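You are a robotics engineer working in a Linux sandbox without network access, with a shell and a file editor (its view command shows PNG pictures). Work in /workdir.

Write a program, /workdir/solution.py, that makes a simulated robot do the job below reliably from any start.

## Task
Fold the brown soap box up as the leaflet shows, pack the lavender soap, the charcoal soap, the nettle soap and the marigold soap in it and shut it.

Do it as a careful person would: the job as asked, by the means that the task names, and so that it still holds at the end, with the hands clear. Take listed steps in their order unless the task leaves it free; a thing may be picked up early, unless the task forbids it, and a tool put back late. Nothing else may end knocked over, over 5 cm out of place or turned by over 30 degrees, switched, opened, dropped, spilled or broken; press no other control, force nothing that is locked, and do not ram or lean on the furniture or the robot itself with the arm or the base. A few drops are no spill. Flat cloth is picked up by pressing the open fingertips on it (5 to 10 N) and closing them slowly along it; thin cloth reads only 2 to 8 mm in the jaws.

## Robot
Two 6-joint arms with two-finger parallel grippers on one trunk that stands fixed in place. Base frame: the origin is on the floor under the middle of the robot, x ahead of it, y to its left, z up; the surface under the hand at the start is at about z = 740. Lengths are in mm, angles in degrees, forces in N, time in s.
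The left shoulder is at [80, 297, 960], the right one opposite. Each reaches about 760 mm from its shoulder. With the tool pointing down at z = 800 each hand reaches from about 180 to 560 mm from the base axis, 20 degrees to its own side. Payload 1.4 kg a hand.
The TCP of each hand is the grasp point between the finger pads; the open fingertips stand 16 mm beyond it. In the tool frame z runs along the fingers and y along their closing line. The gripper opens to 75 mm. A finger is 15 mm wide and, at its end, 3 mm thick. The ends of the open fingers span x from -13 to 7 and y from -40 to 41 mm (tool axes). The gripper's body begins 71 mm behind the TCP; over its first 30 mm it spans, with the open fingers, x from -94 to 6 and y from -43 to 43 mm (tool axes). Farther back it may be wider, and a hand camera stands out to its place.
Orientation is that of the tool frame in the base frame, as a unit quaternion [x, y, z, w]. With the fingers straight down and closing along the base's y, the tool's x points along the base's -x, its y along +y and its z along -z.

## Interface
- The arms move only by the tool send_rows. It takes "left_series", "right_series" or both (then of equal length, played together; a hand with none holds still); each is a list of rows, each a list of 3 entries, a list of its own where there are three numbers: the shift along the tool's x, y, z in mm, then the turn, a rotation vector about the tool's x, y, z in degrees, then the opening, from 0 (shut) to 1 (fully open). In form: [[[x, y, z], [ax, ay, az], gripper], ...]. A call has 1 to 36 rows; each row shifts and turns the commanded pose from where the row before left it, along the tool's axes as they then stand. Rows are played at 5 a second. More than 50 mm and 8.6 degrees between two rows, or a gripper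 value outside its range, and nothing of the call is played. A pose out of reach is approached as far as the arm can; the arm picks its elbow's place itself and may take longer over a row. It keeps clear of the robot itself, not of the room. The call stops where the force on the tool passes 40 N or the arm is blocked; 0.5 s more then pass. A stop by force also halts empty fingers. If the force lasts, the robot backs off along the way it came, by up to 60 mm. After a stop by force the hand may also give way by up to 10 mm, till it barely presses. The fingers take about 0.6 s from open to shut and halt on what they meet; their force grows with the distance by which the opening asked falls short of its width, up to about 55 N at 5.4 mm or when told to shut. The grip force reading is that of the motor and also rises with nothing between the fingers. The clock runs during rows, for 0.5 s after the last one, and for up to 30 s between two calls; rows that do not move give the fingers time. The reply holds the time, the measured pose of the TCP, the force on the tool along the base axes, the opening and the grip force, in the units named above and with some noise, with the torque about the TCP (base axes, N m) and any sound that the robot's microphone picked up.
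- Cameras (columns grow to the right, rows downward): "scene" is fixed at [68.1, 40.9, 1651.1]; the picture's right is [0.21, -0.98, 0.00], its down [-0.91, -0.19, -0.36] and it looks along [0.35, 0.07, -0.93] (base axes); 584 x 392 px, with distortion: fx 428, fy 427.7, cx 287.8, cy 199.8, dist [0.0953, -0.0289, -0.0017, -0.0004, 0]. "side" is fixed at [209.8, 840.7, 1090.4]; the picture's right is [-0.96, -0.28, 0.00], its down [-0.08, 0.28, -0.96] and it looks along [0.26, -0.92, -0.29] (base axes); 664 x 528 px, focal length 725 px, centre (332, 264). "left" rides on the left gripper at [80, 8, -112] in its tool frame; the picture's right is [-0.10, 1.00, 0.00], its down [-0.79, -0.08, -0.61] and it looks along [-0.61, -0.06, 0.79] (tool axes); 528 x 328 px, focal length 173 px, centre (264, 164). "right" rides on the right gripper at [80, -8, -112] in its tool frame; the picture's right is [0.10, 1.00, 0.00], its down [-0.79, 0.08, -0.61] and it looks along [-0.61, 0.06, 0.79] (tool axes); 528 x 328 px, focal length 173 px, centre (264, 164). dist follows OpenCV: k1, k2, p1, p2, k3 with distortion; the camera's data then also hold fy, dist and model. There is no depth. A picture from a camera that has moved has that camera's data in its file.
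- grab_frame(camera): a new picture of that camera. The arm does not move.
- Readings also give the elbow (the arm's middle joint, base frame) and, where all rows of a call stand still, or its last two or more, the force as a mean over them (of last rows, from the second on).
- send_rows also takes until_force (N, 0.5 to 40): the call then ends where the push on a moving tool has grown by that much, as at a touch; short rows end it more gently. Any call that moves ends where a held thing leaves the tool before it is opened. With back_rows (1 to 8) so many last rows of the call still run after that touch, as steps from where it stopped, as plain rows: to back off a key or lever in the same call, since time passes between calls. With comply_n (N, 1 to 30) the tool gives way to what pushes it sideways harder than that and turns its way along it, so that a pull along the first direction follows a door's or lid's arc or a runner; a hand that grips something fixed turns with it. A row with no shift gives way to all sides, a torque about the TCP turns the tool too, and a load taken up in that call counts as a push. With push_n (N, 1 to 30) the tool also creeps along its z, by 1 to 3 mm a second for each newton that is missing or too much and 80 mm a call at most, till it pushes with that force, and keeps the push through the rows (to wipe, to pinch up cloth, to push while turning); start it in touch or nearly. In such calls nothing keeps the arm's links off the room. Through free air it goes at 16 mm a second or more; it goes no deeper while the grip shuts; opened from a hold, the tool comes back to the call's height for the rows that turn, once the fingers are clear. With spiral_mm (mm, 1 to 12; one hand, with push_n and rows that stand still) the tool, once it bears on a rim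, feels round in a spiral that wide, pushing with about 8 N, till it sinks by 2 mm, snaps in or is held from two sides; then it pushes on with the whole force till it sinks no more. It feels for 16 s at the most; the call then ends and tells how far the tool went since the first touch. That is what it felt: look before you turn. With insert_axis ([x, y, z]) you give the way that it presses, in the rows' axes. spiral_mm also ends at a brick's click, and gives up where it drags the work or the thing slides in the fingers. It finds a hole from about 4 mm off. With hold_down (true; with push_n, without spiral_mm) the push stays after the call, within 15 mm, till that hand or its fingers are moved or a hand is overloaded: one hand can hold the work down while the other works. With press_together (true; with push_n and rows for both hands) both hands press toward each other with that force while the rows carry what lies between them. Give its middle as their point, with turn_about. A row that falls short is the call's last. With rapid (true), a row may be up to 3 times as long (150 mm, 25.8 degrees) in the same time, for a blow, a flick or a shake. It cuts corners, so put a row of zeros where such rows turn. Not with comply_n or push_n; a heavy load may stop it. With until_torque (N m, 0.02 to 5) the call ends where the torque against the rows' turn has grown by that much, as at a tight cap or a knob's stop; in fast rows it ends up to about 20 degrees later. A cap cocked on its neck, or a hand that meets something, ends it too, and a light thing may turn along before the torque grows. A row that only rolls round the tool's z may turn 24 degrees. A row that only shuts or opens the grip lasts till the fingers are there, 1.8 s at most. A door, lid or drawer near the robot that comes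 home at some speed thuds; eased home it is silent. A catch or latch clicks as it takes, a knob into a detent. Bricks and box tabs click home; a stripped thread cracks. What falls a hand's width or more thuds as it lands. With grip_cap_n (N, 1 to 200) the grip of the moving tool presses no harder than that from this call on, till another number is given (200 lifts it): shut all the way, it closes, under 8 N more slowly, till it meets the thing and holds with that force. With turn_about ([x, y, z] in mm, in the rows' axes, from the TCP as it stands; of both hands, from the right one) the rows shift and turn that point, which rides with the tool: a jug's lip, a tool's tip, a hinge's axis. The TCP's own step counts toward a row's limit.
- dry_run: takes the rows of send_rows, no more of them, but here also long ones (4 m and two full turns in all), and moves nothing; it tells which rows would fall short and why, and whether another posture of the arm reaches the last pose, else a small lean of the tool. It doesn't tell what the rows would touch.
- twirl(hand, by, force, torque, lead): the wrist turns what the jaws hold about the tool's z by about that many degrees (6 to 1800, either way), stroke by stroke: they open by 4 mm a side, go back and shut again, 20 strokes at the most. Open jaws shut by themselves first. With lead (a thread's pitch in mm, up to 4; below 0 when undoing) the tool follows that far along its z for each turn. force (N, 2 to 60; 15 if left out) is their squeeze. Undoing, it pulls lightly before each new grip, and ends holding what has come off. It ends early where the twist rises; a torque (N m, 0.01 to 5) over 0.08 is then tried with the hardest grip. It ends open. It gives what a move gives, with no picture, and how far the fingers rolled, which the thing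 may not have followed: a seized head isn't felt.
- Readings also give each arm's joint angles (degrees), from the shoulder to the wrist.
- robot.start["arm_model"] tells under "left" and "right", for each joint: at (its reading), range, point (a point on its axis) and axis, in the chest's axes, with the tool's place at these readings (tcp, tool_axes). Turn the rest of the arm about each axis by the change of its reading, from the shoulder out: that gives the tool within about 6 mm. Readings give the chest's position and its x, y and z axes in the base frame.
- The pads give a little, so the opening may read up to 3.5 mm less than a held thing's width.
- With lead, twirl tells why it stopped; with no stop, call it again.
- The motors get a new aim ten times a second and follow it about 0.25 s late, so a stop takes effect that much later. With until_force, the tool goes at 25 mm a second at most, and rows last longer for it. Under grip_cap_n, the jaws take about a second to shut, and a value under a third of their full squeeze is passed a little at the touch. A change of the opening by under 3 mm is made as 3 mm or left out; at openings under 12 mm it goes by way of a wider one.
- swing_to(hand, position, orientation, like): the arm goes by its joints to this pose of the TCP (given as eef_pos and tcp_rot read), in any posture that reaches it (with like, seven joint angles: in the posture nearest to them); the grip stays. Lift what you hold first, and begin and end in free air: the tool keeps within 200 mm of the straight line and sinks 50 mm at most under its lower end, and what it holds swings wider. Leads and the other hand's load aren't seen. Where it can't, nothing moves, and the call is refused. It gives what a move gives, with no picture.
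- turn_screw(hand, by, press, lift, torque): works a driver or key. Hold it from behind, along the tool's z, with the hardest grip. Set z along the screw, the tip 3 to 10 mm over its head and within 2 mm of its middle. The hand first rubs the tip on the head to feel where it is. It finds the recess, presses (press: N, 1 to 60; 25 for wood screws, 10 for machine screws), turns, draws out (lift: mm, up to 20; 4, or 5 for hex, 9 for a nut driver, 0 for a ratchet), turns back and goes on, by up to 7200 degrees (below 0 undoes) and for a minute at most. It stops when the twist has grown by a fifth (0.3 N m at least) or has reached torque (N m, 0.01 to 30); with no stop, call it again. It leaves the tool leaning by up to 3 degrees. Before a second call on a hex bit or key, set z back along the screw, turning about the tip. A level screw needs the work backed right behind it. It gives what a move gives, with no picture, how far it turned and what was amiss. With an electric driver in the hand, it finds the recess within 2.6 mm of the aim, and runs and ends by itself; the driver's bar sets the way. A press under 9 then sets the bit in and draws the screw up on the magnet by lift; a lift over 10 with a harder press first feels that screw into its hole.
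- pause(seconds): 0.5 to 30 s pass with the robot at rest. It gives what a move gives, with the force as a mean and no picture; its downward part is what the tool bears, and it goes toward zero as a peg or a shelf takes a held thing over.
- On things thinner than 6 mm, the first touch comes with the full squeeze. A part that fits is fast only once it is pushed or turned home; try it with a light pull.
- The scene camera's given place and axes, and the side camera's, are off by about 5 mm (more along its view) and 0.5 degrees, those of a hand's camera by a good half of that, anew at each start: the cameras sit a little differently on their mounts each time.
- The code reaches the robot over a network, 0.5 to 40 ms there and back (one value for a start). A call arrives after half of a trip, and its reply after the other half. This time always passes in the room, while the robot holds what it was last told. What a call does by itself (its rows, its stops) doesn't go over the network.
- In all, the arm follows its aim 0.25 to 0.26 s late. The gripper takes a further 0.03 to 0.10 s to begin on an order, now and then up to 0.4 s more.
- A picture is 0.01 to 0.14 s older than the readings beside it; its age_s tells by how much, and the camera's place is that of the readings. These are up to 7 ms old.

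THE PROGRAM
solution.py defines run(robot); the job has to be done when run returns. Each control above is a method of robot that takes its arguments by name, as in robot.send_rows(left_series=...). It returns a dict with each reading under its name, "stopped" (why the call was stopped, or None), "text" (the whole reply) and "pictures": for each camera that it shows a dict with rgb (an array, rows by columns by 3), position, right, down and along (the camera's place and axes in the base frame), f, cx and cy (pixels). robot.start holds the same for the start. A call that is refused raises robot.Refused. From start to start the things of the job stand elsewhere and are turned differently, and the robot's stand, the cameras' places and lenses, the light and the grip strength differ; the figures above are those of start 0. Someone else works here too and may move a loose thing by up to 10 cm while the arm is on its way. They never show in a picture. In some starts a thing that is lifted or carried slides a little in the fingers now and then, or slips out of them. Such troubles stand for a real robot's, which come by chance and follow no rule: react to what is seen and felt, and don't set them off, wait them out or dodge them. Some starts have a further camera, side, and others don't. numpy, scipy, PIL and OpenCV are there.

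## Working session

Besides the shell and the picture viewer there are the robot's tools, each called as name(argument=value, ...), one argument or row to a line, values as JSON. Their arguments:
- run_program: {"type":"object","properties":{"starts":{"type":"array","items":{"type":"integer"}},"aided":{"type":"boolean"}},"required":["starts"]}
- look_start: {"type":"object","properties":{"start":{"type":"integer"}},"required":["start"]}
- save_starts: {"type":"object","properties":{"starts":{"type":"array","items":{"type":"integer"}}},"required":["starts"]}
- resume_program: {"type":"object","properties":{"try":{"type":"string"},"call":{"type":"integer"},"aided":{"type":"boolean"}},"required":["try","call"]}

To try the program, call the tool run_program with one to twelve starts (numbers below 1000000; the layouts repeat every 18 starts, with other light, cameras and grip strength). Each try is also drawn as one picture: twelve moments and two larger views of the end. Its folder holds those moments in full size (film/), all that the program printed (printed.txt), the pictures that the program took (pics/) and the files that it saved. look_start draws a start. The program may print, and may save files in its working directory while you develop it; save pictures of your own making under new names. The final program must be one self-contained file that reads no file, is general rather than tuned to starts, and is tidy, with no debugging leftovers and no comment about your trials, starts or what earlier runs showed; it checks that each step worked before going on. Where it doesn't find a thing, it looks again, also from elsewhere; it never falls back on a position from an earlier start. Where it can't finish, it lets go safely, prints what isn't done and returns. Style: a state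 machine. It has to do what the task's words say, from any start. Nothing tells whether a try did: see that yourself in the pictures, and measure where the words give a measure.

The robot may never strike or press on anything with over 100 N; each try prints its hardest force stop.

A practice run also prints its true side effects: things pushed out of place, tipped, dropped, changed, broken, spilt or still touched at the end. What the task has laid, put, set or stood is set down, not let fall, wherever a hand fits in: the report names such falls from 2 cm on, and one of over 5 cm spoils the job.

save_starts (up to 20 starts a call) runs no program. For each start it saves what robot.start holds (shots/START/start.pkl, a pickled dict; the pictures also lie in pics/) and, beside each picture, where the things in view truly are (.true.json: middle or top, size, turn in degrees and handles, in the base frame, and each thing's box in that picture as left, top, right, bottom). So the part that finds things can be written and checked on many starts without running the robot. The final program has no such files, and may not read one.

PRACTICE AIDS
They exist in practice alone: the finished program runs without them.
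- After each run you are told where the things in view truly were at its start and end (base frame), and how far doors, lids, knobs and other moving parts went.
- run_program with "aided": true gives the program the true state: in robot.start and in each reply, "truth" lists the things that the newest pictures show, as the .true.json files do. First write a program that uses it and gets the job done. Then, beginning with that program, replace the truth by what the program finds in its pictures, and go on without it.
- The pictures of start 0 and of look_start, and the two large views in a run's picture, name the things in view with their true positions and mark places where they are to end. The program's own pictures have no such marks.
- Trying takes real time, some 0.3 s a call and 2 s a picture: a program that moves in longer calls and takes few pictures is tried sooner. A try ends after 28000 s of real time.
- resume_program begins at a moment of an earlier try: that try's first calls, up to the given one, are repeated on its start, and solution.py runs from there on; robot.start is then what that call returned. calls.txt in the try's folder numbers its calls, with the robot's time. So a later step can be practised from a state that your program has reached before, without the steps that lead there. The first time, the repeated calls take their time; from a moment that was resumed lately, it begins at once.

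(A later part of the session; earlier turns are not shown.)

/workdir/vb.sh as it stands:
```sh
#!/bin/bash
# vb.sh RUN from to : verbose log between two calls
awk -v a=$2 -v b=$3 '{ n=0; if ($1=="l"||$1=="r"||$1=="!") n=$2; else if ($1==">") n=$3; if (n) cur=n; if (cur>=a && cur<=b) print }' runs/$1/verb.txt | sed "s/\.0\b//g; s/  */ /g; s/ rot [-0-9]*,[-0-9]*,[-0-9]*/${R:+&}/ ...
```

```bash
cd /workdir && cat src/f_setup.py src/g_fold.py
```

```text
# ---------------------------------------------------------------- making ready

CELL = 5.0
XS, YS = np.arange(100, 800, CELL), np.arange(-520, 521, CELL)
SKEW = 11.5  # a blank that lies more askew is turned before it is folded


def survey(rig):
    """Finds the blank, and looks at it from several sides to learn the arms' errors."""
    rig.park()
    rig.scene = None
    scene = rig.overview()
    score, box = find_blank([scene])
    if score < 0.5:
        score, box = find_blank([scene] + [rig.look(arm) for arm in rig.arms])
    if score < 0.4:
        raise Trouble("the blank is not to be seen")
    rig.box = box
    middle = box.at([20, 0, 0])
    sightings, scenes = [], []
    for arm in rig.arms:
        aims = [Aim((np.clip(middle[0] + x, 340, 430), middle[1] * 0.7 + y * arm.side, TABLE + z),
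                    orient(-heading * arm.side, pitch, -roll * arm.side), OPENING, (0, 0, 0))
                for x, y, z, heading, pitch, roll in ((0, 90, 170, 0, 15, 10), (30, 70, 110, 0, 20, 28),
                                                      (0, 20, 110, 35, 5, -15), (-30, 110, 130, 50, 0, 0),
                                                      (-20, 60, 120, 90, 12, 0))]
        pictures = []
        for aim in aims + [rig.lookout(arm)]:
            rig.swing({arm: [aim]})
            rig.rest()
            pictures.append(rig.picture(arm.name))
        scenes.append(rig.picture("scene"))
        rig.park(arm)
        arm.eye_shift = find_eye_shift(arm, pictures)
        for picture in pictures:
            view = View(picture, arm.camera(picture))
            if place_camera(view, box, rough=True):
                sightings.append((arm, picture, (box.local(view.position), yaw(-box.heading) @ view.axes)))
    if min(sum(seer is arm for seer, _, _ in sightings) for arm in rig.arms) < 3:
        raise Trouble("the hand cameras did not make out the blank")
    if calibrate(rig.arms, box, sightings) > 2.5:
        raise Trouble("the pictures of the blank do not agree")
    scene = rig.overview()
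    if place_camera(scene, box, rough=False):
        rig.scene = scene.position, scene.axes
    map_table(rig, scene, [View(picture, rig.scene) for picture in scenes])


def map_table(rig, scene, others):
    """Notes the table's near edge, where it is free of fixtures, and how far the flat blank may be slid."""
    box = rig.box
    covered = bare_table(scene) | (scene.plan(scene.cardness(), XS, YS, TABLE) > 0.5)
    rig.edge = XS[np.flatnonzero((covered[:, abs(YS) < 280].mean(1) < 0.4) & (XS < box.x)).max(initial=0)]
    bare = np.any([bare_table(view) for view in [scene] + others], 0)
    rig.table = (cv2.medianBlur(np.uint8(bare), 3) > 0) | raster([box.patch(-172, 295, 142)])
    near = max(SHELF, rig.edge - 40)
    rig.room = near, max(box.outline()[BLANK[:, 0] > FLAP_U, 0].max() - 3, near + 455)


def bare_table(view):
    bare = (abs(view.warm) < 0.14) & (abs(view.green) < 0.07) & (view.grey > 0.5)
    return view.plan(bare, XS, YS, TABLE) > 0.5


def stations(rig):
    """x of the box for its back ears, for its front, and for packing and shutting."""
    return min(360, rig.room[1] - BLANK[:, 0].max()), max(395, rig.edge + 178), max(362, rig.edge + 85)


def turning_route(rig, lane):
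    """Poses that turn the flat blank lengthwise within the room that there is."""
    box, x, route = rig.box, rig.box.x, []
    for t in np.linspace(0, 1, int(abs(box.heading) / 5) + 2)[1:]:
        ahead = Box(0, 0, box.heading * (1 - t)).outline()[:, 0]
        x = max(min(x, rig.room[1] - ahead.max()), rig.room[0] - ahead.min())
        route.append(Box(x, box.y + (lane - box.y) * t, box.heading * (1 - t)))
    return route


def raster(polygons):
    image = np.zeros((len(XS), len(YS)), np.uint8)
    for polygon in polygons:
        cells = (polygon[:, 1::-1] - [YS[0], XS[0]]) / CELL
        cv2.fillPoly(image, [np.int32(cells * 16)], 1, shift=4)
    return image > 0


def needed_table(rig, lane):
    """The part of the table that the box and the hands will sweep."""
    flat = [rig.box] + (turning_route(rig, lane) if abs(rig.box.heading) > SKEW else [])
    start, places = flat[-1], [Box(x, lane, 0) for x in stations(rig)]
    way = [Box(*(start.pose + (places[0].pose - start.pose) * t)) for t in np.linspace(0, 1, 6)]
    return raster([box.patch(-168, 290, 138) for box in flat[1:]] + [start.patch(-55, 65, 172)]
                  + [box.patch(-168, 290, 128) for box in way + places]
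                  + [box.patch(-130, 125, 145) for box in places] + [places[2].patch(130, 280, 175)])


def in_the_way(rig, lane):
    needed = needed_table(rig, lane)
    return [soap for soap in rig.soaps.values() if (needed & raster([soap.outline()])).any()]


def vacant(rig, soap):
    """The part of the table that is clear, but for this soap."""
    taken = [other.outline() for other in rig.soaps.values() if other.name != soap.name]
    return rig.table & ~raster(taken + [rig.box.patch(-END_U, END_U, SIDE_V)])


def free_spots(rig, soap, lane, across=False):
    """Places on the soap's side of the lane, or across it, to set the soap down lengthwise; the handiest first."""
    def roomy(taken, length, width):
        return cv2.dilate(np.uint8(taken), np.ones((int(length / CELL) | 1, int(width / CELL) | 1), np.uint8)) == 0

    free = roomy(~vacant(rig, soap), 100, 100) & roomy(needed_table(rig, lane), 86, 64)
    spots = [(x, y) for x, y in np.argwhere(free) * CELL + (XS[0], YS[0])
             if 270 < x < min(580, rig.room[1] - 30) and abs(y) < 350 and ((y > lane) != (soap.y > lane)) == across]
    return sorted(spots, key=lambda p: np.hypot(p[0] - soap.x, p[1] - soap.y) + max(0, abs(p[0] - 400) - 50) * 1.5)


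def choose_lane(rig):
    """A lane near the robot's middle, for which few soaps must be moved and those have room to go."""
    def cost(lane):
        moves = sum(1 + 2 * np.exp(-len(free_spots(rig, soap, lane)) / 30) for soap in in_the_way(rig, lane))
        return moves + abs(lane) / 45 + abs(lane - rig.box.y) / 300

    return min(np.arange(-70, 71, 10.0), key=cost)


def turn_blank(rig):
    """Drags the flat blank round by up to 30 degrees under a fingertip of each hand."""
    box, route = rig.box, turning_route(rig, rig.lane)[:6]
    spots = np.array([(u, v * side, CARD) for u, v in ((-139, 65), (-92, 110), (92, 110), (190, 101), (266, 55))
                      for side in (1, -1)])
    places = route[len(route) // 2].at(spots)
    spots = {arm: spots[np.argmax(np.minimum(arm.side * places[:, 1], 200) - 0.7 * abs(places[:, 0] - 400))]
             for arm in rig.arms}

    def aim(arm, pose, height=0, force=(0, 0, 0)):
        return Aim(pose.at(spots[arm]) + height * UP, orient(-45 * arm.side, 12), 0, force=force)

    def dragging(arm, start, end):
        way = end.at(spots[arm]) - start.at(spots[arm])
        return aim(arm, end, 0, 4 * way / max(np.linalg.norm(way), 5) - 7 * UP)

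    rig.swing({arm: [aim(arm, box, 60)] for arm in rig.arms})
    rig.together(lambda arm: [aim(arm, box, 12)])
    rig.settle(*rig.arms)
    rig.together(lambda arm: [aim(arm, box, 0, -7 * UP)], 8)
    rig.trace({arm: [dragging(arm, *step) for step in zip([box] + route, route)] for arm in rig.arms}, 4)
    rig.together(lambda arm: [aim(arm, route[-1], 0, -7 * UP)])
    box.x, box.y, box.heading = route[-1].pose
    rig.lift(*rig.arms)


def shift_box(rig, x):
    """Takes the box by a side wall and slides it to its lane, square to the robot."""
    box = rig.box
    arm = rig.nearer(box.y + rig.lane)
    height, pitch = (30, 15) if "front" in box.fixed else (16, 0)

    def aim(gap, rise=0):
        return rig.on_box((0, arm.side * SIDE_V, height + rise), 0, pitch, gap=gap)

    rig.swing({arm: [aim(40, 55)]})
    rig.move(arm, aim(40))
    rig.settle(arm)
    rig.pinch(arm)
    box.x, box.y, box.heading = x, rig.lane, 0.0
    rig.move(arm, aim(0), step=15, turn=4)
    rig.settle(arm, within=1.5)
    rig.grip(26, arm)
    rig.lift(arm)


# ---------------------------------------------------------------- folding the tray

def hold(rig, arm, u, v, force, lean=33.0, sideways=(0, 0)):
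    """Holds the base down under shut fingers, the hand leaning out of the other one's way."""
    def aim(z, push=(0, 0, 0)):
        return rig.on_box((u, v, z), 0, 3, -arm.side * lean, 0, force=push)

    while u < 45 and not arm.clear(arm.command(aim(3, (*sideways, -force)))):
        u += 5
    if rig.fingertip(arm)[2] < 20:
        rig.move(arm, arm.aim.shifted(0 * UP), arm.aim.shifted(12 * UP), aim(15))
    else:
        rig.swing({arm: [aim(75)]})
    rig.move(arm, aim(3), aim(3, (*sideways, -force)), step=15)


def side_u(rig, arm):
    """Where a side wall is worked on: by its middle, unless that is too near the robot."""
    return np.clip(308 - rig.box.at((0, 110 * arm.side, 0))[0], -8, 50)


def at_side(rig, arm, angle, radius, roll, gap=30, force=0, push=0, z=0):
    """The outer fingertip under a side wall that is folded so far, bearing across it and pushing toward its crease."""
    s = arm.side
    along, across = vec(0, s * cos(angle), sin(angle)), vec(0, -s * sin(angle), cos(angle))
    return rig.on_box(vec(side_u(rig, arm), s * SIDE_V, z) + radius * along, 0, 0, -roll * s, gap,
                      (0, s * gap / 2, TIP), force * across - push * along)


def side_polar(rig, arm):
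    """The angle and the distance at which the outer fingertip stands from the side's crease."""
    _, v, z = rig.box.local(arm.point(arm.aim.point))
    return bearing(arm.side * v - SIDE_V, z), np.hypot(arm.side * v - SIDE_V, z)


def pry_side(rig, arm):
    """Presses a pad on the flat side's cut edge and takes it up; the crease keeps a little of that."""
    def aim(angle, off=0, force=0, push=0, z=0):
        return at_side(rig, arm, angle, WALL + off, 8, 46, force, push, z)

    rig.swing({arm: [aim(0, 10, z=70)]})
    rig.move(arm, aim(0, 10, z=13))
    rig.move(arm, aim(0, 8, -3), step=5)
    rig.move(arm, aim(0, 0, -3, 15), step=14)
    rig.move(arm, aim(2, 0, 2, 16), aim(18, 0, 8, 15), aim(32, 0, 9, 12), aim(34, 0, 9, 12, 6), step=10)
    if side_polar(rig, arm)[0] < 36:
        rig.move(arm, aim(36, 0, 9, 11, 15), step=10)
    rig.move(arm, aim(44, 4), aim(32, 17), step=15)


def break_side(rig, arm):
    """Gets a fingertip under the raised edge and lifts, ever harder, until the crease gives."""
    rig.move(arm, at_side(rig, arm, 20, 56, 40), at_side(rig, arm, 0, 50, 40, force=-2, z=1),
             at_side(rig, arm, 0, 31, 40, force=-1, push=3, z=1), step=12)
    force, (angle, radius) = 7, side_polar(rig, arm)
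    for _ in range(10):
        rig.move(arm, at_side(rig, arm, angle + 8, min(radius, 38) - 2, 40, 30, force, 0.3 * force), step=14)
        before, (angle, radius) = angle, side_polar(rig, arm)
        if angle > 50 or radius > 44:
            break
        force = min(force + 1.5 * (angle - before < 6), 14)
    rig.move(arm, at_side(rig, arm, angle - 6, 39, 40), at_side(rig, arm, 16, 44, 40), step=15)


def raise_side(rig, arm):
    """Folds a side wall up and presses it well over, so that it springs back to upright."""
    s, name, holder = arm.side, arm.name + " side", rig.other(arm)
    rig.unsure = {name: (-5, 125), arm.name + " front ear": (-70, 20), arm.name + " back ear": (-70, 20)}

    def aim(angle, force=0, radius=29):
        return at_side(rig, arm, angle, radius, np.interp(angle, (20, 60, 100), (40, 25, 10)), 30, force,
                       0.2 * force * (angle < 130), 3)

    if rig.box.folds[name] < 18:
        hold(rig, holder, side_u(rig, arm), -10 * s, 25, 35, (0, 6 * s))
        pry_side(rig, arm)
        rig.move(holder, holder.aim.shifted(0 * UP, force=-25 * UP))
        break_side(rig, arm)
    else:
        rig.swing({arm: [aim(0, 0, 54).shifted(70 * UP, 30)]})
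    hold(rig, holder, side_u(rig, arm), -30 * s, 20, 35)
    rig.move(arm, aim(6, 0, 48), aim(0, 0, 25), aim(30, 4, 24), step=10)
    force, (angle, radius) = 4, side_polar(rig, arm)
    for _ in range(14):
        rig.move(arm, aim(angle + 17, force, 24), step=14)
        before, (angle, radius) = angle, side_polar(rig, arm)
        if angle > 122 or radius > 42:
            break
        force = min(force + 1.5 * (angle - before < 8), 12)
    if angle > 122 and radius < 38:
        rig.trace({arm: [aim(135, 7), aim(145, 12), aim(155, 18), aim(165, 24), aim(170, 27)]}, 4)
        rig.move(arm, aim(150, 3), aim(125, 0, 32), aim(100, 0, 33), aim(62, 0, 38), step=15)
    rig.box.folds.update({name: 88, arm.name + " front ear": -35, arm.name + " back ear": -35})
    rig.lift(arm, holder)


def twist_ear(rig, arm, end, fold, least, most):
    """Pinches an ear (end is 1 at the back and -1 at the front) and turns it in about its crease."""
    s = arm.side

    def aim(angle, gap, z=16):
        heading = max(angle, least) if end > 0 else 180 - max(angle, least)
        return rig.on_box((end * (EAR_U + 35 * cos(angle)), s * (SIDE_V - 35 * sin(angle)), z), -s * heading, gap=gap)

    start, first = max(fold, fold / 2), max(fold, least)
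    rig.swing({arm: [aim(start, 60 if fold < 30 else 36, 75)]})
    rig.move(arm, aim(start, None))
    rig.settle(arm)
    rig.move(arm, aim(max(start, 0), 30), aim(first, 0))
    rig.pinch(arm)
    rig.move(arm, *[aim(angle, 0) for angle in np.linspace(first, most, 9)[1:]], step=40)
    rest = 0.535 * most
    rig.move(arm, *[aim(angle, 0) for angle in np.linspace(most, rest, 4)[1:]],
             aim(rest, 18), aim(rest, 18), aim(rest, 18, 70))


def squeeze_ear(rig, arm):
    """Runs the open fingers along the side wall, which lays the back ear against it, and squeezes both."""
    def aim(u, inner, outer, z=18):
        return rig.on_box((EAR_U + u, arm.side * (SIDE_V - (inner + outer) / 2), z), gap=inner - outer)

    rig.swing({arm: [aim(42, 22, -22, 70)]})
    rig.move(arm, aim(42, 22, -22))
    rig.move(arm, aim(10, 24, -20), aim(-6, 24, -16), aim(-18, 20, -8), aim(-26, 14, -3), step=8)
    rig.move(arm, aim(-26, 1.5, 1.5))
    rig.pinch(arm)
    rig.move(arm, aim(-26, 14, -2), aim(-18, 22, -4), aim(-6, 24, -10), aim(10, 24, -18), aim(16, 24, -20),
             aim(16, 24, -20, 70), step=12)


def fold_ear(rig, arm, end):
    name, holder = arm.name + (" back ear" if end > 0 else " front ear"), rig.other(arm)
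    fold = rig.box.folds[name]
    rig.unsure = {name: (-60, 130), arm.name + " side": (60, 110)}
    hold(rig, holder, 0, 38 * holder.side, 15)
    if end < 0:
        twist_ear(rig, arm, end, fold, 25, 162)
    else:
        if fold < 50:
            twist_ear(rig, arm, end, fold, 0, 120)
        squeeze_ear(rig, arm)
    rig.box.folds[name] = 88
    rig.lift(arm, holder)


def tip_tray(rig):
    """Holds the back wall down and tips the tray up by a side wall; after that the lid stands off the table."""
    arm = rig.nearer(rig.box.y)
    s, holder = arm.side, rig.other(arm)
    rig.unsure = {"back": (0, 45), "lid": (-10, 30), arm.name + " side": (60, 110)}

    def aim(tilt, gap=None, z=18, pull=0):
        place = vec(END_U, 0, 0) + rot([0, tilt, 0]) @ vec(-68, s * SIDE_V, z)
        return rig.on_box(place, 0, 23 - tilt, 0, gap, force=pull * vec(sin(tilt), 0, cos(tilt)))

    def on_back(z, force=0):
        return rig.on_box((104, -8 * s, z), 85 * s, 32, 0, 0, force=(0, 0, -force))

    rig.swing({holder: [on_back(75)], arm: [aim(0, 40, 75)]})
    rig.play({holder: holder.rows([on_back(12)]), arm: arm.rows([aim(0)])})
    rig.settle(*rig.arms)
    rig.move(holder, on_back(3), on_back(3, 27), step=15)
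    rig.pinch(arm)
    rig.trace({arm: [aim(tilt, pull=4) for tilt in (12, 24, 33, 39)]}, 4)
    rig.move(arm, aim(28), aim(14))
    rig.move(holder, on_back(3), on_back(16))
    rig.move(arm, aim(0))
    rig.grip(26, arm)
    rig.box.folds["back"] = 12
    rig.lift(arm, holder)


def raise_back(rig):
    """Gets a fingertip under a wing and stands the lid up; it springs about half way back."""
    arm = rig.nearer(rig.box.y)
    s, holder = arm.side, rig.other(arm)
    rig.unsure = {"back": (5, 70), "lid": (-10, 40), arm.name + " wing": (-10, 30)}

    def aim(angle, v, force=0):
        along, across = vec(cos(angle), 0, sin(angle)), vec(-sin(angle), 0, cos(angle))
        return rig.on_box(vec(END_U, s * v, 0) + 112 * along - 6 * across, 0, 5, -42 * s, 0, force=force * across)

    def on_base(z, force=0):
        return rig.on_box((10, 0, z), 85 * s, 28, 0, 0, force=(0, 0, -force))

    def over_table(v, z=4.5):
        return rig.on_box((END_U + 112, s * v, z), 0, 5, -42 * s, 0)

    rig.swing({holder: [on_base(75)], arm: [over_table(140, 65)]})
    rig.play({holder: holder.rows([on_base(3), on_base(3, 22)], 15), arm: arm.rows([over_table(140, 8)], 15)})
    rig.trace({arm: [over_table(v) for v in (135, 130, 125, 120, 114, 108, 102)]}, 3, 3)
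    rig.move(arm, aim(25, 92, 1), *[aim(angle, 92, 2.5) for angle in (45, 60, 75, 90, 102)], step=15)
    rig.move(arm, aim(75, 92), aim(50, 92), aim(35, 95), aim(35, 150))
    rig.box.folds["back"] = 39
    rig.lift(arm, holder)


def front_hands(rig, force, u=15, v=37, lean=32, brace=None, swap=False):
    """Has the farther hand hold the base down, and gives the nearer one for the work on the front."""
    arm = rig.nearer(-rig.box.y if swap else rig.box.y)
    rig.unsure = {"front": (-5, 100), "top": (-10, 110), "inner": (-10, 130)}
    hold(rig, rig.other(arm), u, -v * arm.side, force, lean, (-(brace or force / 5), 0))
    return arm


def front_folds(box):
    """The front wall's angle, and how far the inner wall is bent against it."""
    return box.folds["front"], box.folds["top"] + box.folds["inner"]


def front_is_locked(box):
    front, bend = front_folds(box)
    return front > 80 and bend > 135


def pry_front(rig):
    """Takes the three front panels up by their cut edge, in two goes; the weakest of their creases gives."""
    tries = rig.tries("pry")
    thrust = min(12 + tries / 2, 15)
    arm = front_hands(rig, 26, brace=0.75 * thrust, swap=tries % 2)
    s = arm.side

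    def aim(angle, off=0, push=0, rise=0, z=0):
        along, across = vec(-cos(angle), 0, sin(angle)), vec(sin(angle), 0, cos(angle))
        return rig.on_box(vec(-END_U, 20 * s, z) + (83.4 + off) * along, -90 * s, 3, 5 * s * max(0, 1 - angle / 45),
                          OPENING, (0, -s * OPENING / 2, TIP), rise * across - push * (along + vec(0, 0.15 * s, 0)))

    rig.swing({arm: [aim(0, 8, z=90)]})
    rig.move(arm, aim(0, 8, z=13))
    rig.move(arm, aim(0, 5, rise=-3), step=5)
    rig.move(arm, aim(0, 0, thrust, -4), step=12)
    rig.move(arm, aim(2, 0, thrust, 1), aim(12, 0, thrust, 2), aim(24, -1, thrust, 2), aim(34, -3, thrust, 2),
             aim(46, -7, 11, 2), step=12)
    rig.move(arm, aim(32, -2, 6), aim(20, 0, 2), aim(12, 12), aim(0, 10, z=4), step=15)
    rig.move(arm, aim(0, 0, 2, 0, 2), aim(12, 0, 4, 0, -12), aim(30, 0, 5, 2, -15), aim(55, 0, 4, 3, -20),
             aim(70, 0, 2, 3, -22), aim(80, 0, 0, 3, -22), step=12)
    rig.move(arm, aim(55, 0, z=-16), aim(40, 14, z=-12))
    rig.box.folds.update({"front": 22, "top": 35})
    rig.lift(arm, rig.other(arm))


def knead_front(rig):
    """Stands the inner wall up, pinches it down to the strip, and works both creases of the front wall by it."""
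    arm = front_hands(rig, 26, 3, 33, 35)
    s, holder, (front, bend) = arm.side, rig.other(arm), front_folds(rig.box)
    upright = np.clip(front + (1 if bend < 25 else 0.3) * (86 - front - bend), 8, 82)

    def at_edge(share, off=0, force=0):
        """The near pad on the cut edge, so far on the way to upright."""
        wall, inner = front + share * (upright - front), min(86, front + bend + share * (86 - front - bend))
        place = (-END_U - WALL * cos(wall) - 46 * cos(inner) - off, 28 * s,
                 max(5, WALL * sin(wall) + 44 * sin(inner) - 17))
        return rig.on_box(place, -90 * s, 8, 0, OPENING, (0, -s * OPENING / 2, TIP),
                          (force * sin(inner), 0, force * cos(inner)))

    def aim(angle, gap=0, lean=0, lift=0, up=4, off=0):
        place = -END_U - WALL * cos(angle) - up * sin(lean) - off, 28 * s, CARD / 2 + WALL * sin(angle) + up
        slant = angle + 15 if lift > 0 else angle - 10
        return rig.on_box(place, -90 * s, 8, -lean * s, gap, force=lift * vec(sin(slant), 0, cos(slant)))

    def angle_now():
        u, _, z = rig.fingertip(arm)
        return bearing(-END_U - u, z - 5)

    rig.swing({arm: [at_edge(0, 12).shifted(60 * UP, OPENING)]})
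    rig.move(arm, at_edge(0, 12), step=15)
    rig.settle(arm)
    rig.move(arm, at_edge(0, 0, 1), *[at_edge(share, 0, 3) for share in (0.3, 0.6, 1)], aim(upright, 14), step=12)
    rig.pinch(arm)
    if bend < 42:
        braced, angle = holder.aim, angle_now()
        rig.move(holder, braced.shifted(0 * UP, force=yaw(rig.box.heading) @ vec(3, 0, -26)))
        for force in (5, 7, 8.5, 10, 11, 12):
            if angle > 50:
                rig.move(arm, aim(angle - 20, 0, 12, -force), step=10)
                angle = angle_now()
        rig.move(arm, aim(min(angle, 25), 0, 14, -7), aim(8, 0, 18, -8), step=12)
        rig.move(holder, braced)
    force, angle = 6, max(angle_now(), 20)
    for _ in range(9):
        rig.move(arm, aim(min(angle + 18, 88), 0, np.interp(angle, (40, 70), (17, 8)), force), step=12)
        before, angle = angle, angle_now()
        if angle > 78:
            break
        force = min(force + 1.5 * (angle - before < 9), 12)
    rig.move(arm, aim(88, 0, 8, 3), aim(65, 0, 8), aim(48, 0, 4), step=15)
    rig.move(arm, aim(48, 40, off=4), aim(48, 40, off=4), aim(48, 40, up=60, off=4), step=15)
    rig.box.folds.update({"front": 42, "top": 42, "inner": 2})
    rig.lift(arm, holder)


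def roll_front(rig):
    """Stands the front wall on the ears, rolls the inner wall over them and squeezes the three together."""
    arm = front_hands(rig, 16)
    s, (front, bend) = arm.side, front_folds(rig.box)
    rolled = bend > 85

    def along(angle):
        return vec(-cos(angle), 0, sin(angle))

    def far_tip(place, gap, lean, ahead, down):
        return rig.on_box(place, -90 * s, 8, -lean * s, gap, (0, s * (gap / 2 + 1), TIP), (ahead, 0, -down))

    def pushing(wall, top, ahead=0, down=0, off=0, radius=np.interp(bend, (55, 75), (35, 25))):
        """The far fingertip on the inner wall, so far from the front wall's crest."""
        angle = wall + max(top, bend)
        place = WALL * along(wall) + radius * along(angle) + (CARD / 2 + off) * along(angle - 90)
        return far_tip(place + (-END_U, 42 * s, CARD / 2), 44, -14, ahead, down)

    def plunging(z, force):
        """The far fingertip presses the inner wall down, the near one stands just outside the front wall."""
        u = -47 if rolled else np.interp(z, (20, 29, 38), (-47, -42, -38))
        return far_tip((u, 42 * s, z), u + 81, np.interp(z, (26, 38), (-3, -13)), 1, force)

    def astride(u, z, gap, down=0, lean=0, ahead=0, pitch=18):
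        """The near pad at u outside the wall."""
        return rig.on_box((u, 42 * s, z), -90 * s, pitch, -lean * s, gap, (0, -s * gap / 2, TIP), (ahead, 0, -down))

    def at_crest(wall, ahead=0, off=0, gap=OPENING):
        return astride(-END_U - WALL * cos(wall) - 1 - off, WALL * sin(wall) - 7, gap, 0, -14, ahead, 8)

    def tip_now():
        return rig.box.local(arm.point(arm.aim.point))

    start = at_crest(front, off=13) if rolled else pushing(front, bend, off=11 + 22 * max(0, cos(front + bend)))
    rig.swing({arm: [start.shifted(55 * UP, start.gap)]})
    rig.move(arm, start, step=15)
    rig.settle(arm)
    if rolled:
        rig.trace({arm: [at_crest(front + 8, 2), at_crest(78, 3), at_crest(89, 3), at_crest(89, 3, gap=32)]}, 5)
    else:
        rig.trace({arm: [pushing(front + 7, bend + 4, 1.5), pushing(max(64, front + 12), 54, 2.5),
                         pushing(78, 62, 2.5, 1.5), pushing(87, 73, 2.5, 3), pushing(89, 86, 2, 5)]}, 5)
        for _ in range(3):
            if tip_now()[0] < -48 and tip_now()[2] > 36:
                rig.trace({arm: [pushing(89, 86, 2.5, 3, radius=33)]}, 7)
    force, z = (5, 40) if rolled else (9, tip_now()[2])
    for _ in range(9):
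        rig.move(arm, plunging(min(z, 43) - 4, force), step=40)
        before, z = z, tip_now()[2]
        if z < 21:
            break
        force = min(force + 3 * (before - z < 3), 27)
    else:
        raise Trouble("the inner wall does not go down")
    rig.move(arm, *[astride(-79, 14, 24, 3, 2, pitch=8)] * 2, astride(-81, 26, 22, 5, 18), step=40)
    rig.move(arm, astride(-76, 24, 0, 2, 18), astride(-74, 24, 0, 2, 18), step=40)
    rig.move(arm, astride(-71, 23, 0, 2, 4))
    rig.pinch(arm, grip_cap_n=14)
    rig.move(arm, astride(-71, 20, 0, 12, 4, 2), astride(-71, 20, 0, 21, 4, 3), step=15)
    press_tabs(rig, rig.other(arm))
    rig.move(arm, astride(-71, 18, 0), astride(-84, 18, 30), astride(-84, 18, 30), astride(-84, 80, 30), step=15,
             grip_cap_n=200)
    rig.box.folds.update({"front": 89, "top": 85, "inner": 95})
    rig.lift(arm, rig.other(arm))


def press_tabs(rig, arm):
    """Presses on top of the front wall, which the other hand keeps squeezed, until the tabs click home."""
    def aim(z, force=0):
        return rig.on_box((4 - END_U, 64 * arm.side, z), 0, 0, -37 * arm.side, 0, force=(force / 12, 0, -force))

    clicks = rig.clicks
    rig.move(arm, arm.aim.shifted(0 * UP), arm.aim.shifted(55 * UP), aim(58))
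    rig.settle(arm, within=1.5)
    rig.move(arm, aim(44, 4), step=6)
    for force in (12, 17, 22, 26):
        rig.move(arm, aim(42, force))
        if rig.clicks > clicks:
            break
    rig.move(arm, aim(42, 18))


def seat_front(rig):
    """Presses the top of the front wall down over each tab."""
    arm = rig.nearer(rig.box.y)

    def aim(v, z, force=0):
        return rig.on_box((3.4 - END_U, v * arm.side, z), gap=0, force=(0, 0, -force))

    rig.swing({arm: [aim(45, 80)]})
    for v in (45, -45):
        rig.move(arm, aim(v, 54))
        rig.settle(arm, within=1.5)
        rig.move(arm, aim(v, 42, 4), aim(v, 41, 20), aim(v, 41, 20), aim(v, 42), aim(v, 54), step=10)
    rig.lift(arm)
```

```bash
cd /workdir && ls runs/099_start107 runs/099_start107/film; cat runs/099_start107/printed.txt | head; ls start0/pics
```

```text
runs/099_start107:
calls.txt
film
film.png
keep.pkl
log.pkl
out.txt
pics
printed.txt
solution.py
verb.txt

runs/099_start107/film:
00_0s.png
01_75s.png
02_149s.png
03_292s.png
04_445s.png
05_557s.png
06_742s.png
07_804s.png
08_873s.png
09_1011s.png
10_1073s.png
11_1142s.png
000_left.json
000_left.png
000_right.json
000_right.png
000_scene.json
000_scene.png
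000_side.json
000_side.png
```

```bash
cd /workdir && tail -22 runs/099_start107/verb.txt | cut -c1-160; tail -22 runs/099_start97/verb.txt | cut -c1-160;  tail -14 runs/099_start94/verb.txt | cut -c1-160
```

```text
  r 679 -54,-22,55 4,0,1 tip -55,-24,53 rot 0,0,0 F -2,1,-6 w0.0 
  l 680 57,22,54 -5,0,-9 tip 50,24,55 rot 0,2,0 F 3,2,12 w0.0 
  r 680 -54,-22,55 4,0,1 tip -54,-24,54 rot 0,0,0 F -4,-1,-3 w0.0 
  r 681 -54,-22,54 4,0,0 tip -54,-24,54 rot -1,0,0 F -5,-1,-4 w0.0 
  r 682 -54,-22,45 4,0,-2 tip -52,-24,43 rot -1,0,0 F -2,0,3 w0.0 
  r 683 -54,-22,39 4,0,-2 tip -52,-24,37 rot -1,0,0 F -3,-1,2 w0.0 
  r 684 -54,-22,35 4,0,-2 tip -52,-24,33 rot -1,0,0 F -3,0,4 w0.0 
  r 685 -58,-22,35 2,0,-2 tip -54,-23,33 rot -1,0,0 F 2,3,3 w0.0 
  l 686 7,22,85  tip 7,23,83 rot 0,1,0 F 5,-3,-2 w0.0 
  l 687 3,22,57 0,0,-3 tip 2,27,63 rot 1,0,0 F 0,2,8 w0.0 
  l 688 3,22,57 0,0,-6 tip 2,28,61 rot 1,0,0 F 0,1,9 w0.0 
  l 689 3,22,57 0,0,-9 tip 2,28,60 rot 1,1,0 F -1,4,12 w0.0 
  l 690 3,22,57 0,0,-12 tip 2,29,59 rot 1,1,0 F -1,3,14 w0.0 
  l 691 3,22,57 0,0,-15 tip 2,29,59 rot 1,1,0 F -3,6,18 w0.0 
  l 692 3,22,58 0,0,-6 tip 2,28,60 rot 0,1,0 F -4,4,7 w0.0 
  r 693 -59,-22,38  tip -55,-23,33 rot -1,-1,1 F 3,2,0 w0.0 
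  r 694 -90,-22,72  tip -91,-23,67 rot -1,0,0 F 1,1,-2 w0.0 
  l 695 2,22,44 0,0,-5 tip -2,26,41 rot 1,1,0 F -3,2,5 w0.0 
  r 696 -91,-57,130  tip -90,-56,128 rot -1,0,0 F -1,3,-4 w0.0 
  l 696 3,57,130  tip 1,58,127 rot 1,0,0 F -1,0,-2 w0.0 
   T 347,-24,1 L=96 FL=90  ERR 4,0,0 LW+13 RW+19
END 703 t 1128.5 real 1664.99 clicks 2
  r 811 -60,-22,55 4,0,1 tip -65,-23,53 rot 0,1,0 F -1,1,1 w0.0 
  l 812 57,22,54 -5,0,-9 tip 50,24,54 rot 0,2,0 F 2,2,11 w0.0 
  r 812 -54,-22,55 4,0,1 tip -57,-25,52 rot -1,0,0 F -4,-1,-2 w0.0 
  l 813 57,22,54 -5,0,-9 tip 50,24,55 rot 0,2,0 F 4,2,12 w0.0 
  r 813 -54,-22,55 4,0,1 tip -55,-25,53 rot -1,1,0 F -7,-4,-5 w0.0 
  r 814 -54,-22,54 4,0,0 tip -55,-25,53 rot -1,0,0 F -3,1,0 w0.0 
  r 815 -54,-22,45 4,0,-2 tip -53,-25,44 rot -1,0,0 F -3,1,1 w0.0 
  r 816 -54,-22,39 4,0,-2 tip -52,-25,39 rot -1,0,0 F -3,0,0 w0.0 
  r 817 -54,-22,35 4,0,-2 tip -52,-25,35 rot -1,0,0 F -3,1,1 w0.0 
  r 818 -58,-22,35 2,0,-2 tip -55,-24,35 rot 0,0,0 F -1,-2,0 w0.0 
  l 819 7,22,85  tip 8,21,80 rot 0,0,0 F 7,-4,-2 w0.0 
  l 820 3,22,57 0,0,-3 tip 6,25,64 rot 0,0,0 F 1,2,7 w0.0 
  l 821 3,22,57 0,0,-6 tip 7,25,62 rot 0,-1,0 F 0,3,8 w0.0 
  l 822 3,22,57 0,0,-9 tip 6,26,56 rot 1,-1,0 F -1,2,11 w0.0 
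  l 823 3,22,56 0,0,-6 tip 6,25,57 rot 0,0,0 F 3,0,8 w0.0 
  r 824 -59,-22,38  tip -56,-23,35 rot -1,0,0 F 2,1,0 w0.0 
  r 825 -90,-22,72  tip -91,-23,69 rot 0,0,0 F -3,-3,-1 w0.0 
  l 826 2,22,44 0,0,-5 tip 3,24,40 rot 0,0,0 F -1,1,4 w0.0 
  r 827 -90,-57,130  tip -90,-56,130 rot 0,0,0 F 0,3,0 w0.0 
  l 827 2,57,130  tip 0,57,122 rot 0,0,0 F -4,1,-3 w0.0 
   T 350,-6,-0 L=95 FL=85  ERR LW-31 RW-19
END 834 t 1167.3 real 1840.42 clicks 2
  r 714 -54,-22,35 4,0,-2 tip -54,-23,39 rot 0,0,0 F -3,-1,1 w0.0 
  r 715 -58,-22,35 2,0,-2 tip -61,-22,37 rot 0,1,0 F 0,0,3 w0.0 
  l 716 6,22,81  tip 3,21,80 rot 0,1,0 F 7,-2,-2 w0.0 
  l 717 3,22,57 0,0,-3 tip 1,24,65 rot 0,0,0 F -1,3,8 w0.0 
  l 718 3,22,57 0,0,-6 tip 2,24,62 rot 0,0,0 F -1,2,8 w0.0 
  l 719 3,22,57 0,0,-9 tip 1,26,54 rot 1,0,0 F -4,2,7 w0.0 
  l 720 3,22,53 0,0,-6 tip 1,24,55 rot 0,0,0 F 3,-1,5 w0.0 
  r 721 -59,-22,38  tip -61,-22,38 rot 0,1,0 F 3,2,-4 w0.0 
  r 722 -90,-22,72  tip -91,-21,75 rot 0,0,-1 F -1,-1,-1 w0.0 
  l 723 2,22,44 0,0,-5 tip -2,24,43 rot 0,0,0 F 0,1,4 w0.0 
  r 724 -90,-57,130  tip -91,-54,135 rot 0,0,-1 F 2,1,-1 w0.0 
  l 724 2,57,130  tip -1,57,128 rot 0,0,0 F -2,0,-3 w0.0 
   T 350,-3,0 L=92 FL=88  ERR RW-35
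END 731 t 1139.2 real 1736.9 clicks 2
```

View /workdir/runs/099_start107/film.png

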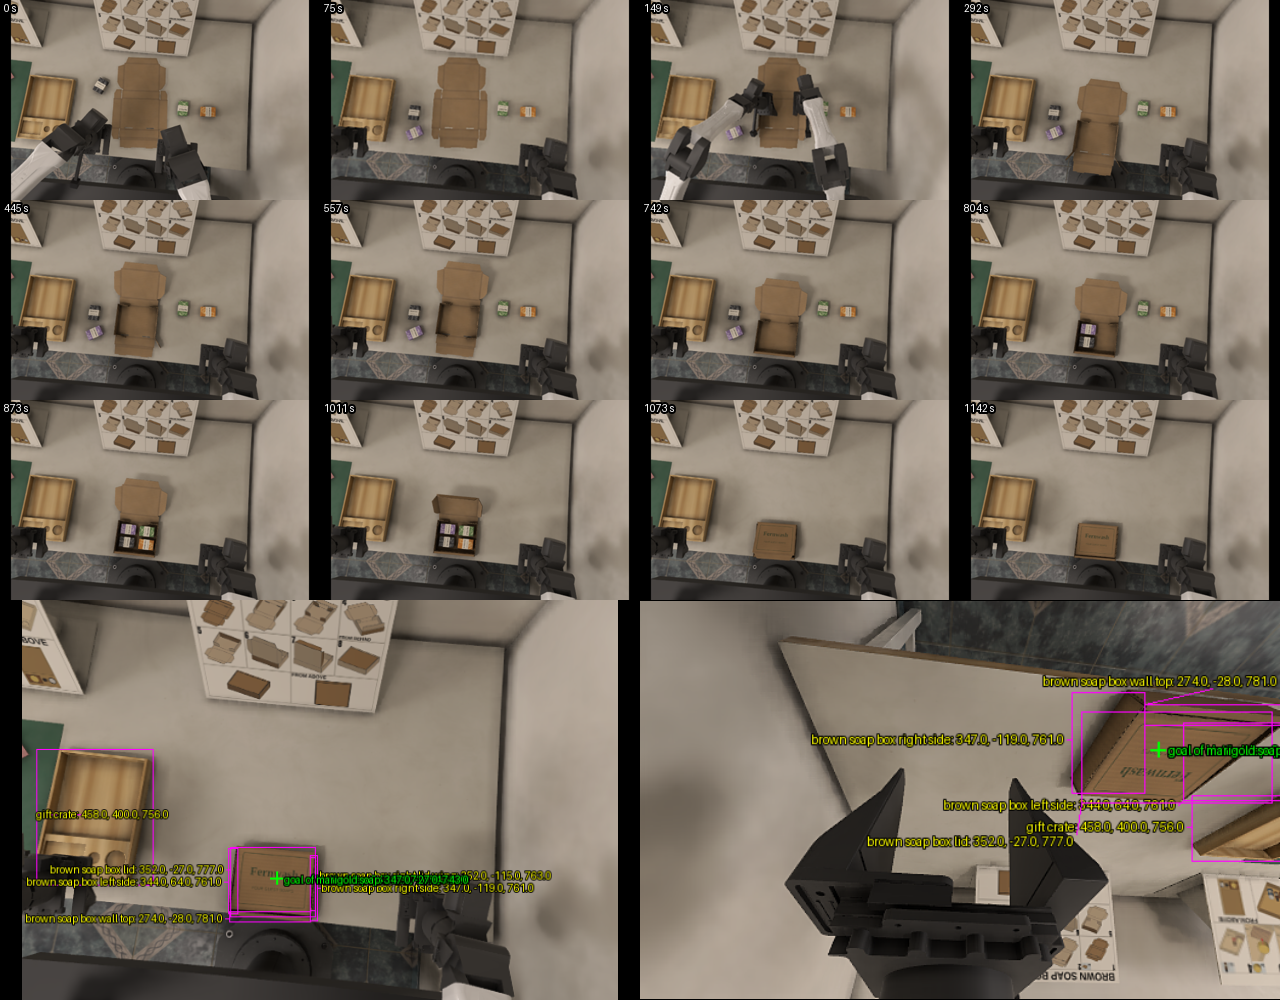

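```bash
cd /workdir && ./vb.sh 099_start103 308 444 | cut -c1-120 | grep -v "^ *[lr] [0-9]* [-0-9,]*,\(1[0-9][0-9]\|[6-9][0-9]\) " | head -120
```

```text
 > pry_front 308
 r 310 15,-37,3 -9,0,-26 tip 12,-43,3 F 3,-2,15 w0 
 l 312 -166,20,13 tip -165,19,16 F -1,1,1 w75 
 l 313 -163,20,0 0,0,-3 tip -165,21,2 F -1,0,5 w75 
 l 314 -158,20,0 12,-2,-4 tip -154,22,3 F -11,-1,4 w75 
 l 315 -127,20,55 9,-2,-7 tip -74,1,56 F -5,5,2 w75 
 l 316 -168,20,4 tip -167,20,6 F 1,-2,-1 w75 
 l 318 -149,20,51 tip -149,22,50 F 2,-2,0 w75 
 T 436,31,-1 
 > pry_front 325
 l 327 15,37,3 -9,0,-26 tip 11,39,1 F 5,0,14 w0 
 r 329 -166,-20,13 tip -165,-18,17 F -3,-6,1 w74.9 
 r 330 -163,-20,0 0,0,-3 tip -163,-19,3 F -2,-1,5 w74.9 
 r 331 -158,-20,0 12,2,-4 tip -153,-20,3 F -13,-4,2 w75 
 r 332 -127,-20,55 9,2,-7 tip -71,-4,55 F -2,-3,2 w74.9 
 r 333 -168,-20,4 tip -165,-20,9 F 1,0,1 w74.9 
 r 335 -149,-20,51 tip -148,-23,49 F 5,5,0 w74.9 
 T 440,32,2 
 > pry_front 342
 r 344 15,-37,3 -10,0,-26 tip 11,-43,3 F 4,0,15 w0 
 l 346 -165,20,13 tip -166,19,14 F 0,0,1 w74.8 
 l 347 -162,20,0 0,0,-3 tip -166,22,2 F -3,2,5 w74.9 
 l 348 -158,20,0 13,-2,-4 tip -155,23,3 F -14,4,5 w75 
 l 349 -127,20,55 9,-2,-7 tip -73,0,54 F 0,1,2 w74.8 
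 l 350 -168,20,4 tip -167,19,6 F 0,0,2 w74.8 
 l 352 -149,20,51 tip -147,23,49 F 4,-3,0 w74.8 
 T 444,33,0 
 > pry_front 359
 l 361 15,37,3 -10,0,-26 tip 9,39,0 F 7,0,14 w0 
 r 363 -166,-20,13 tip -165,-20,17 F -2,-1,2 w74.9 
 r 364 -163,-20,0 0,0,-3 tip -162,-20,6 F -1,-1,4 w74.9 
 r 365 -158,-20,0 13,2,-4 tip -72,7,16 F -2,-2,1 w74.9 
 r 366 -127,-20,55 9,2,-7 tip -63,-2,51 F 4,5,0 w74.9 
 r 367 -167,-20,4 tip -165,-21,7 F -3,-4,2 w74.9 
 r 369 -149,-20,51 tip -147,-24,49 F 4,5,-1 w74.9 
 T 440,33,0 
 > pry_front 376
 r 378 15,-37,3 -10,0,-26 tip 12,-42,3 F 6,-1,15 w0 
 l 380 -166,20,13 tip -166,19,15 F 1,-1,2 w74.8 
 l 381 -163,20,0 0,0,-3 tip -165,21,2 F -3,1,6 w74.8 
 l 382 -158,20,0 14,-2,-4 tip -153,23,3 F -8,-3,2 w75 
 l 383 -127,20,55 9,-2,-7 tip -69,-1,52 F -5,5,-1 w74.8 
 l 384 -168,20,4 tip -165,19,6 F -1,1,2 w74.8 
 l 386 -149,20,51 tip -148,21,49 F 3,-3,-1 w74.8 
 T 443,34,-2 
 > pry_front 393
 l 395 15,37,3 -11,0,-26 tip 9,40,0 F 3,0,14 w0 
 r 397 -166,-20,13 tip -164,-20,17 F 2,2,1 w75 
 r 398 -162,-20,0 0,0,-3 tip -163,-21,6 F -1,0,5 w75 
 r 399 -158,-20,0 14,2,-4 tip -72,8,16 F -2,-2,0 w75 
 r 400 -127,-20,55 9,2,-7 tip -63,-3,49 F -5,-4,0 w75 
 r 401 -168,-20,4 tip -165,-21,7 F 0,0,0 w75 
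 r 403 -149,-20,51 tip -147,-23,47 F 2,2,0 w75 
 T 439,33,-2 
 > pry_front 410
 r 412 15,-37,3 -11,0,-26 tip 13,-43,3 F 4,-1,14 w0 
 l 414 -165,20,13 tip -165,18,14 F 0,2,2 w75 
 l 415 -162,20,0 0,0,-3 tip -165,21,2 F -2,2,5 w75 
 l 416 -158,20,0 15,-2,-4 tip -155,23,3 F -12,3,4 w75 
 l 417 -127,20,55 9,-2,-7 tip -66,-4,53 F -6,6,0 w75 
 l 418 -168,20,4 tip -166,19,5 F -1,2,1 w75 
 l 420 -149,20,51 tip -149,20,48 F 4,-3,-2 w75 
 T 442,35,-4 F=4 
 > pry_front 427
 l 429 15,37,3 -11,0,-26 tip 9,39,0 F 5,0,13 w0 
 r 431 -166,-20,13 tip -166,-19,16 F -2,-1,2 w75 
 r 432 -163,-20,0 0,0,-3 tip -164,-19,3 F -1,-1,4 w75 
 r 433 -158,-20,0 15,2,-4 tip -154,-19,3 F -14,-5,3 w75 
 r 434 -127,-20,55 9,2,-7 tip -110,-23,53 F -11,-9,4 w75 
 r 435 -168,-20,4 tip -164,-21,8 F 1,1,2 w75 
 r 437 -149,-20,51 tip -148,-22,49 F 7,8,-1 w75 
 T 445,36,0 F=20 T=37 
 > knead_front 444
```

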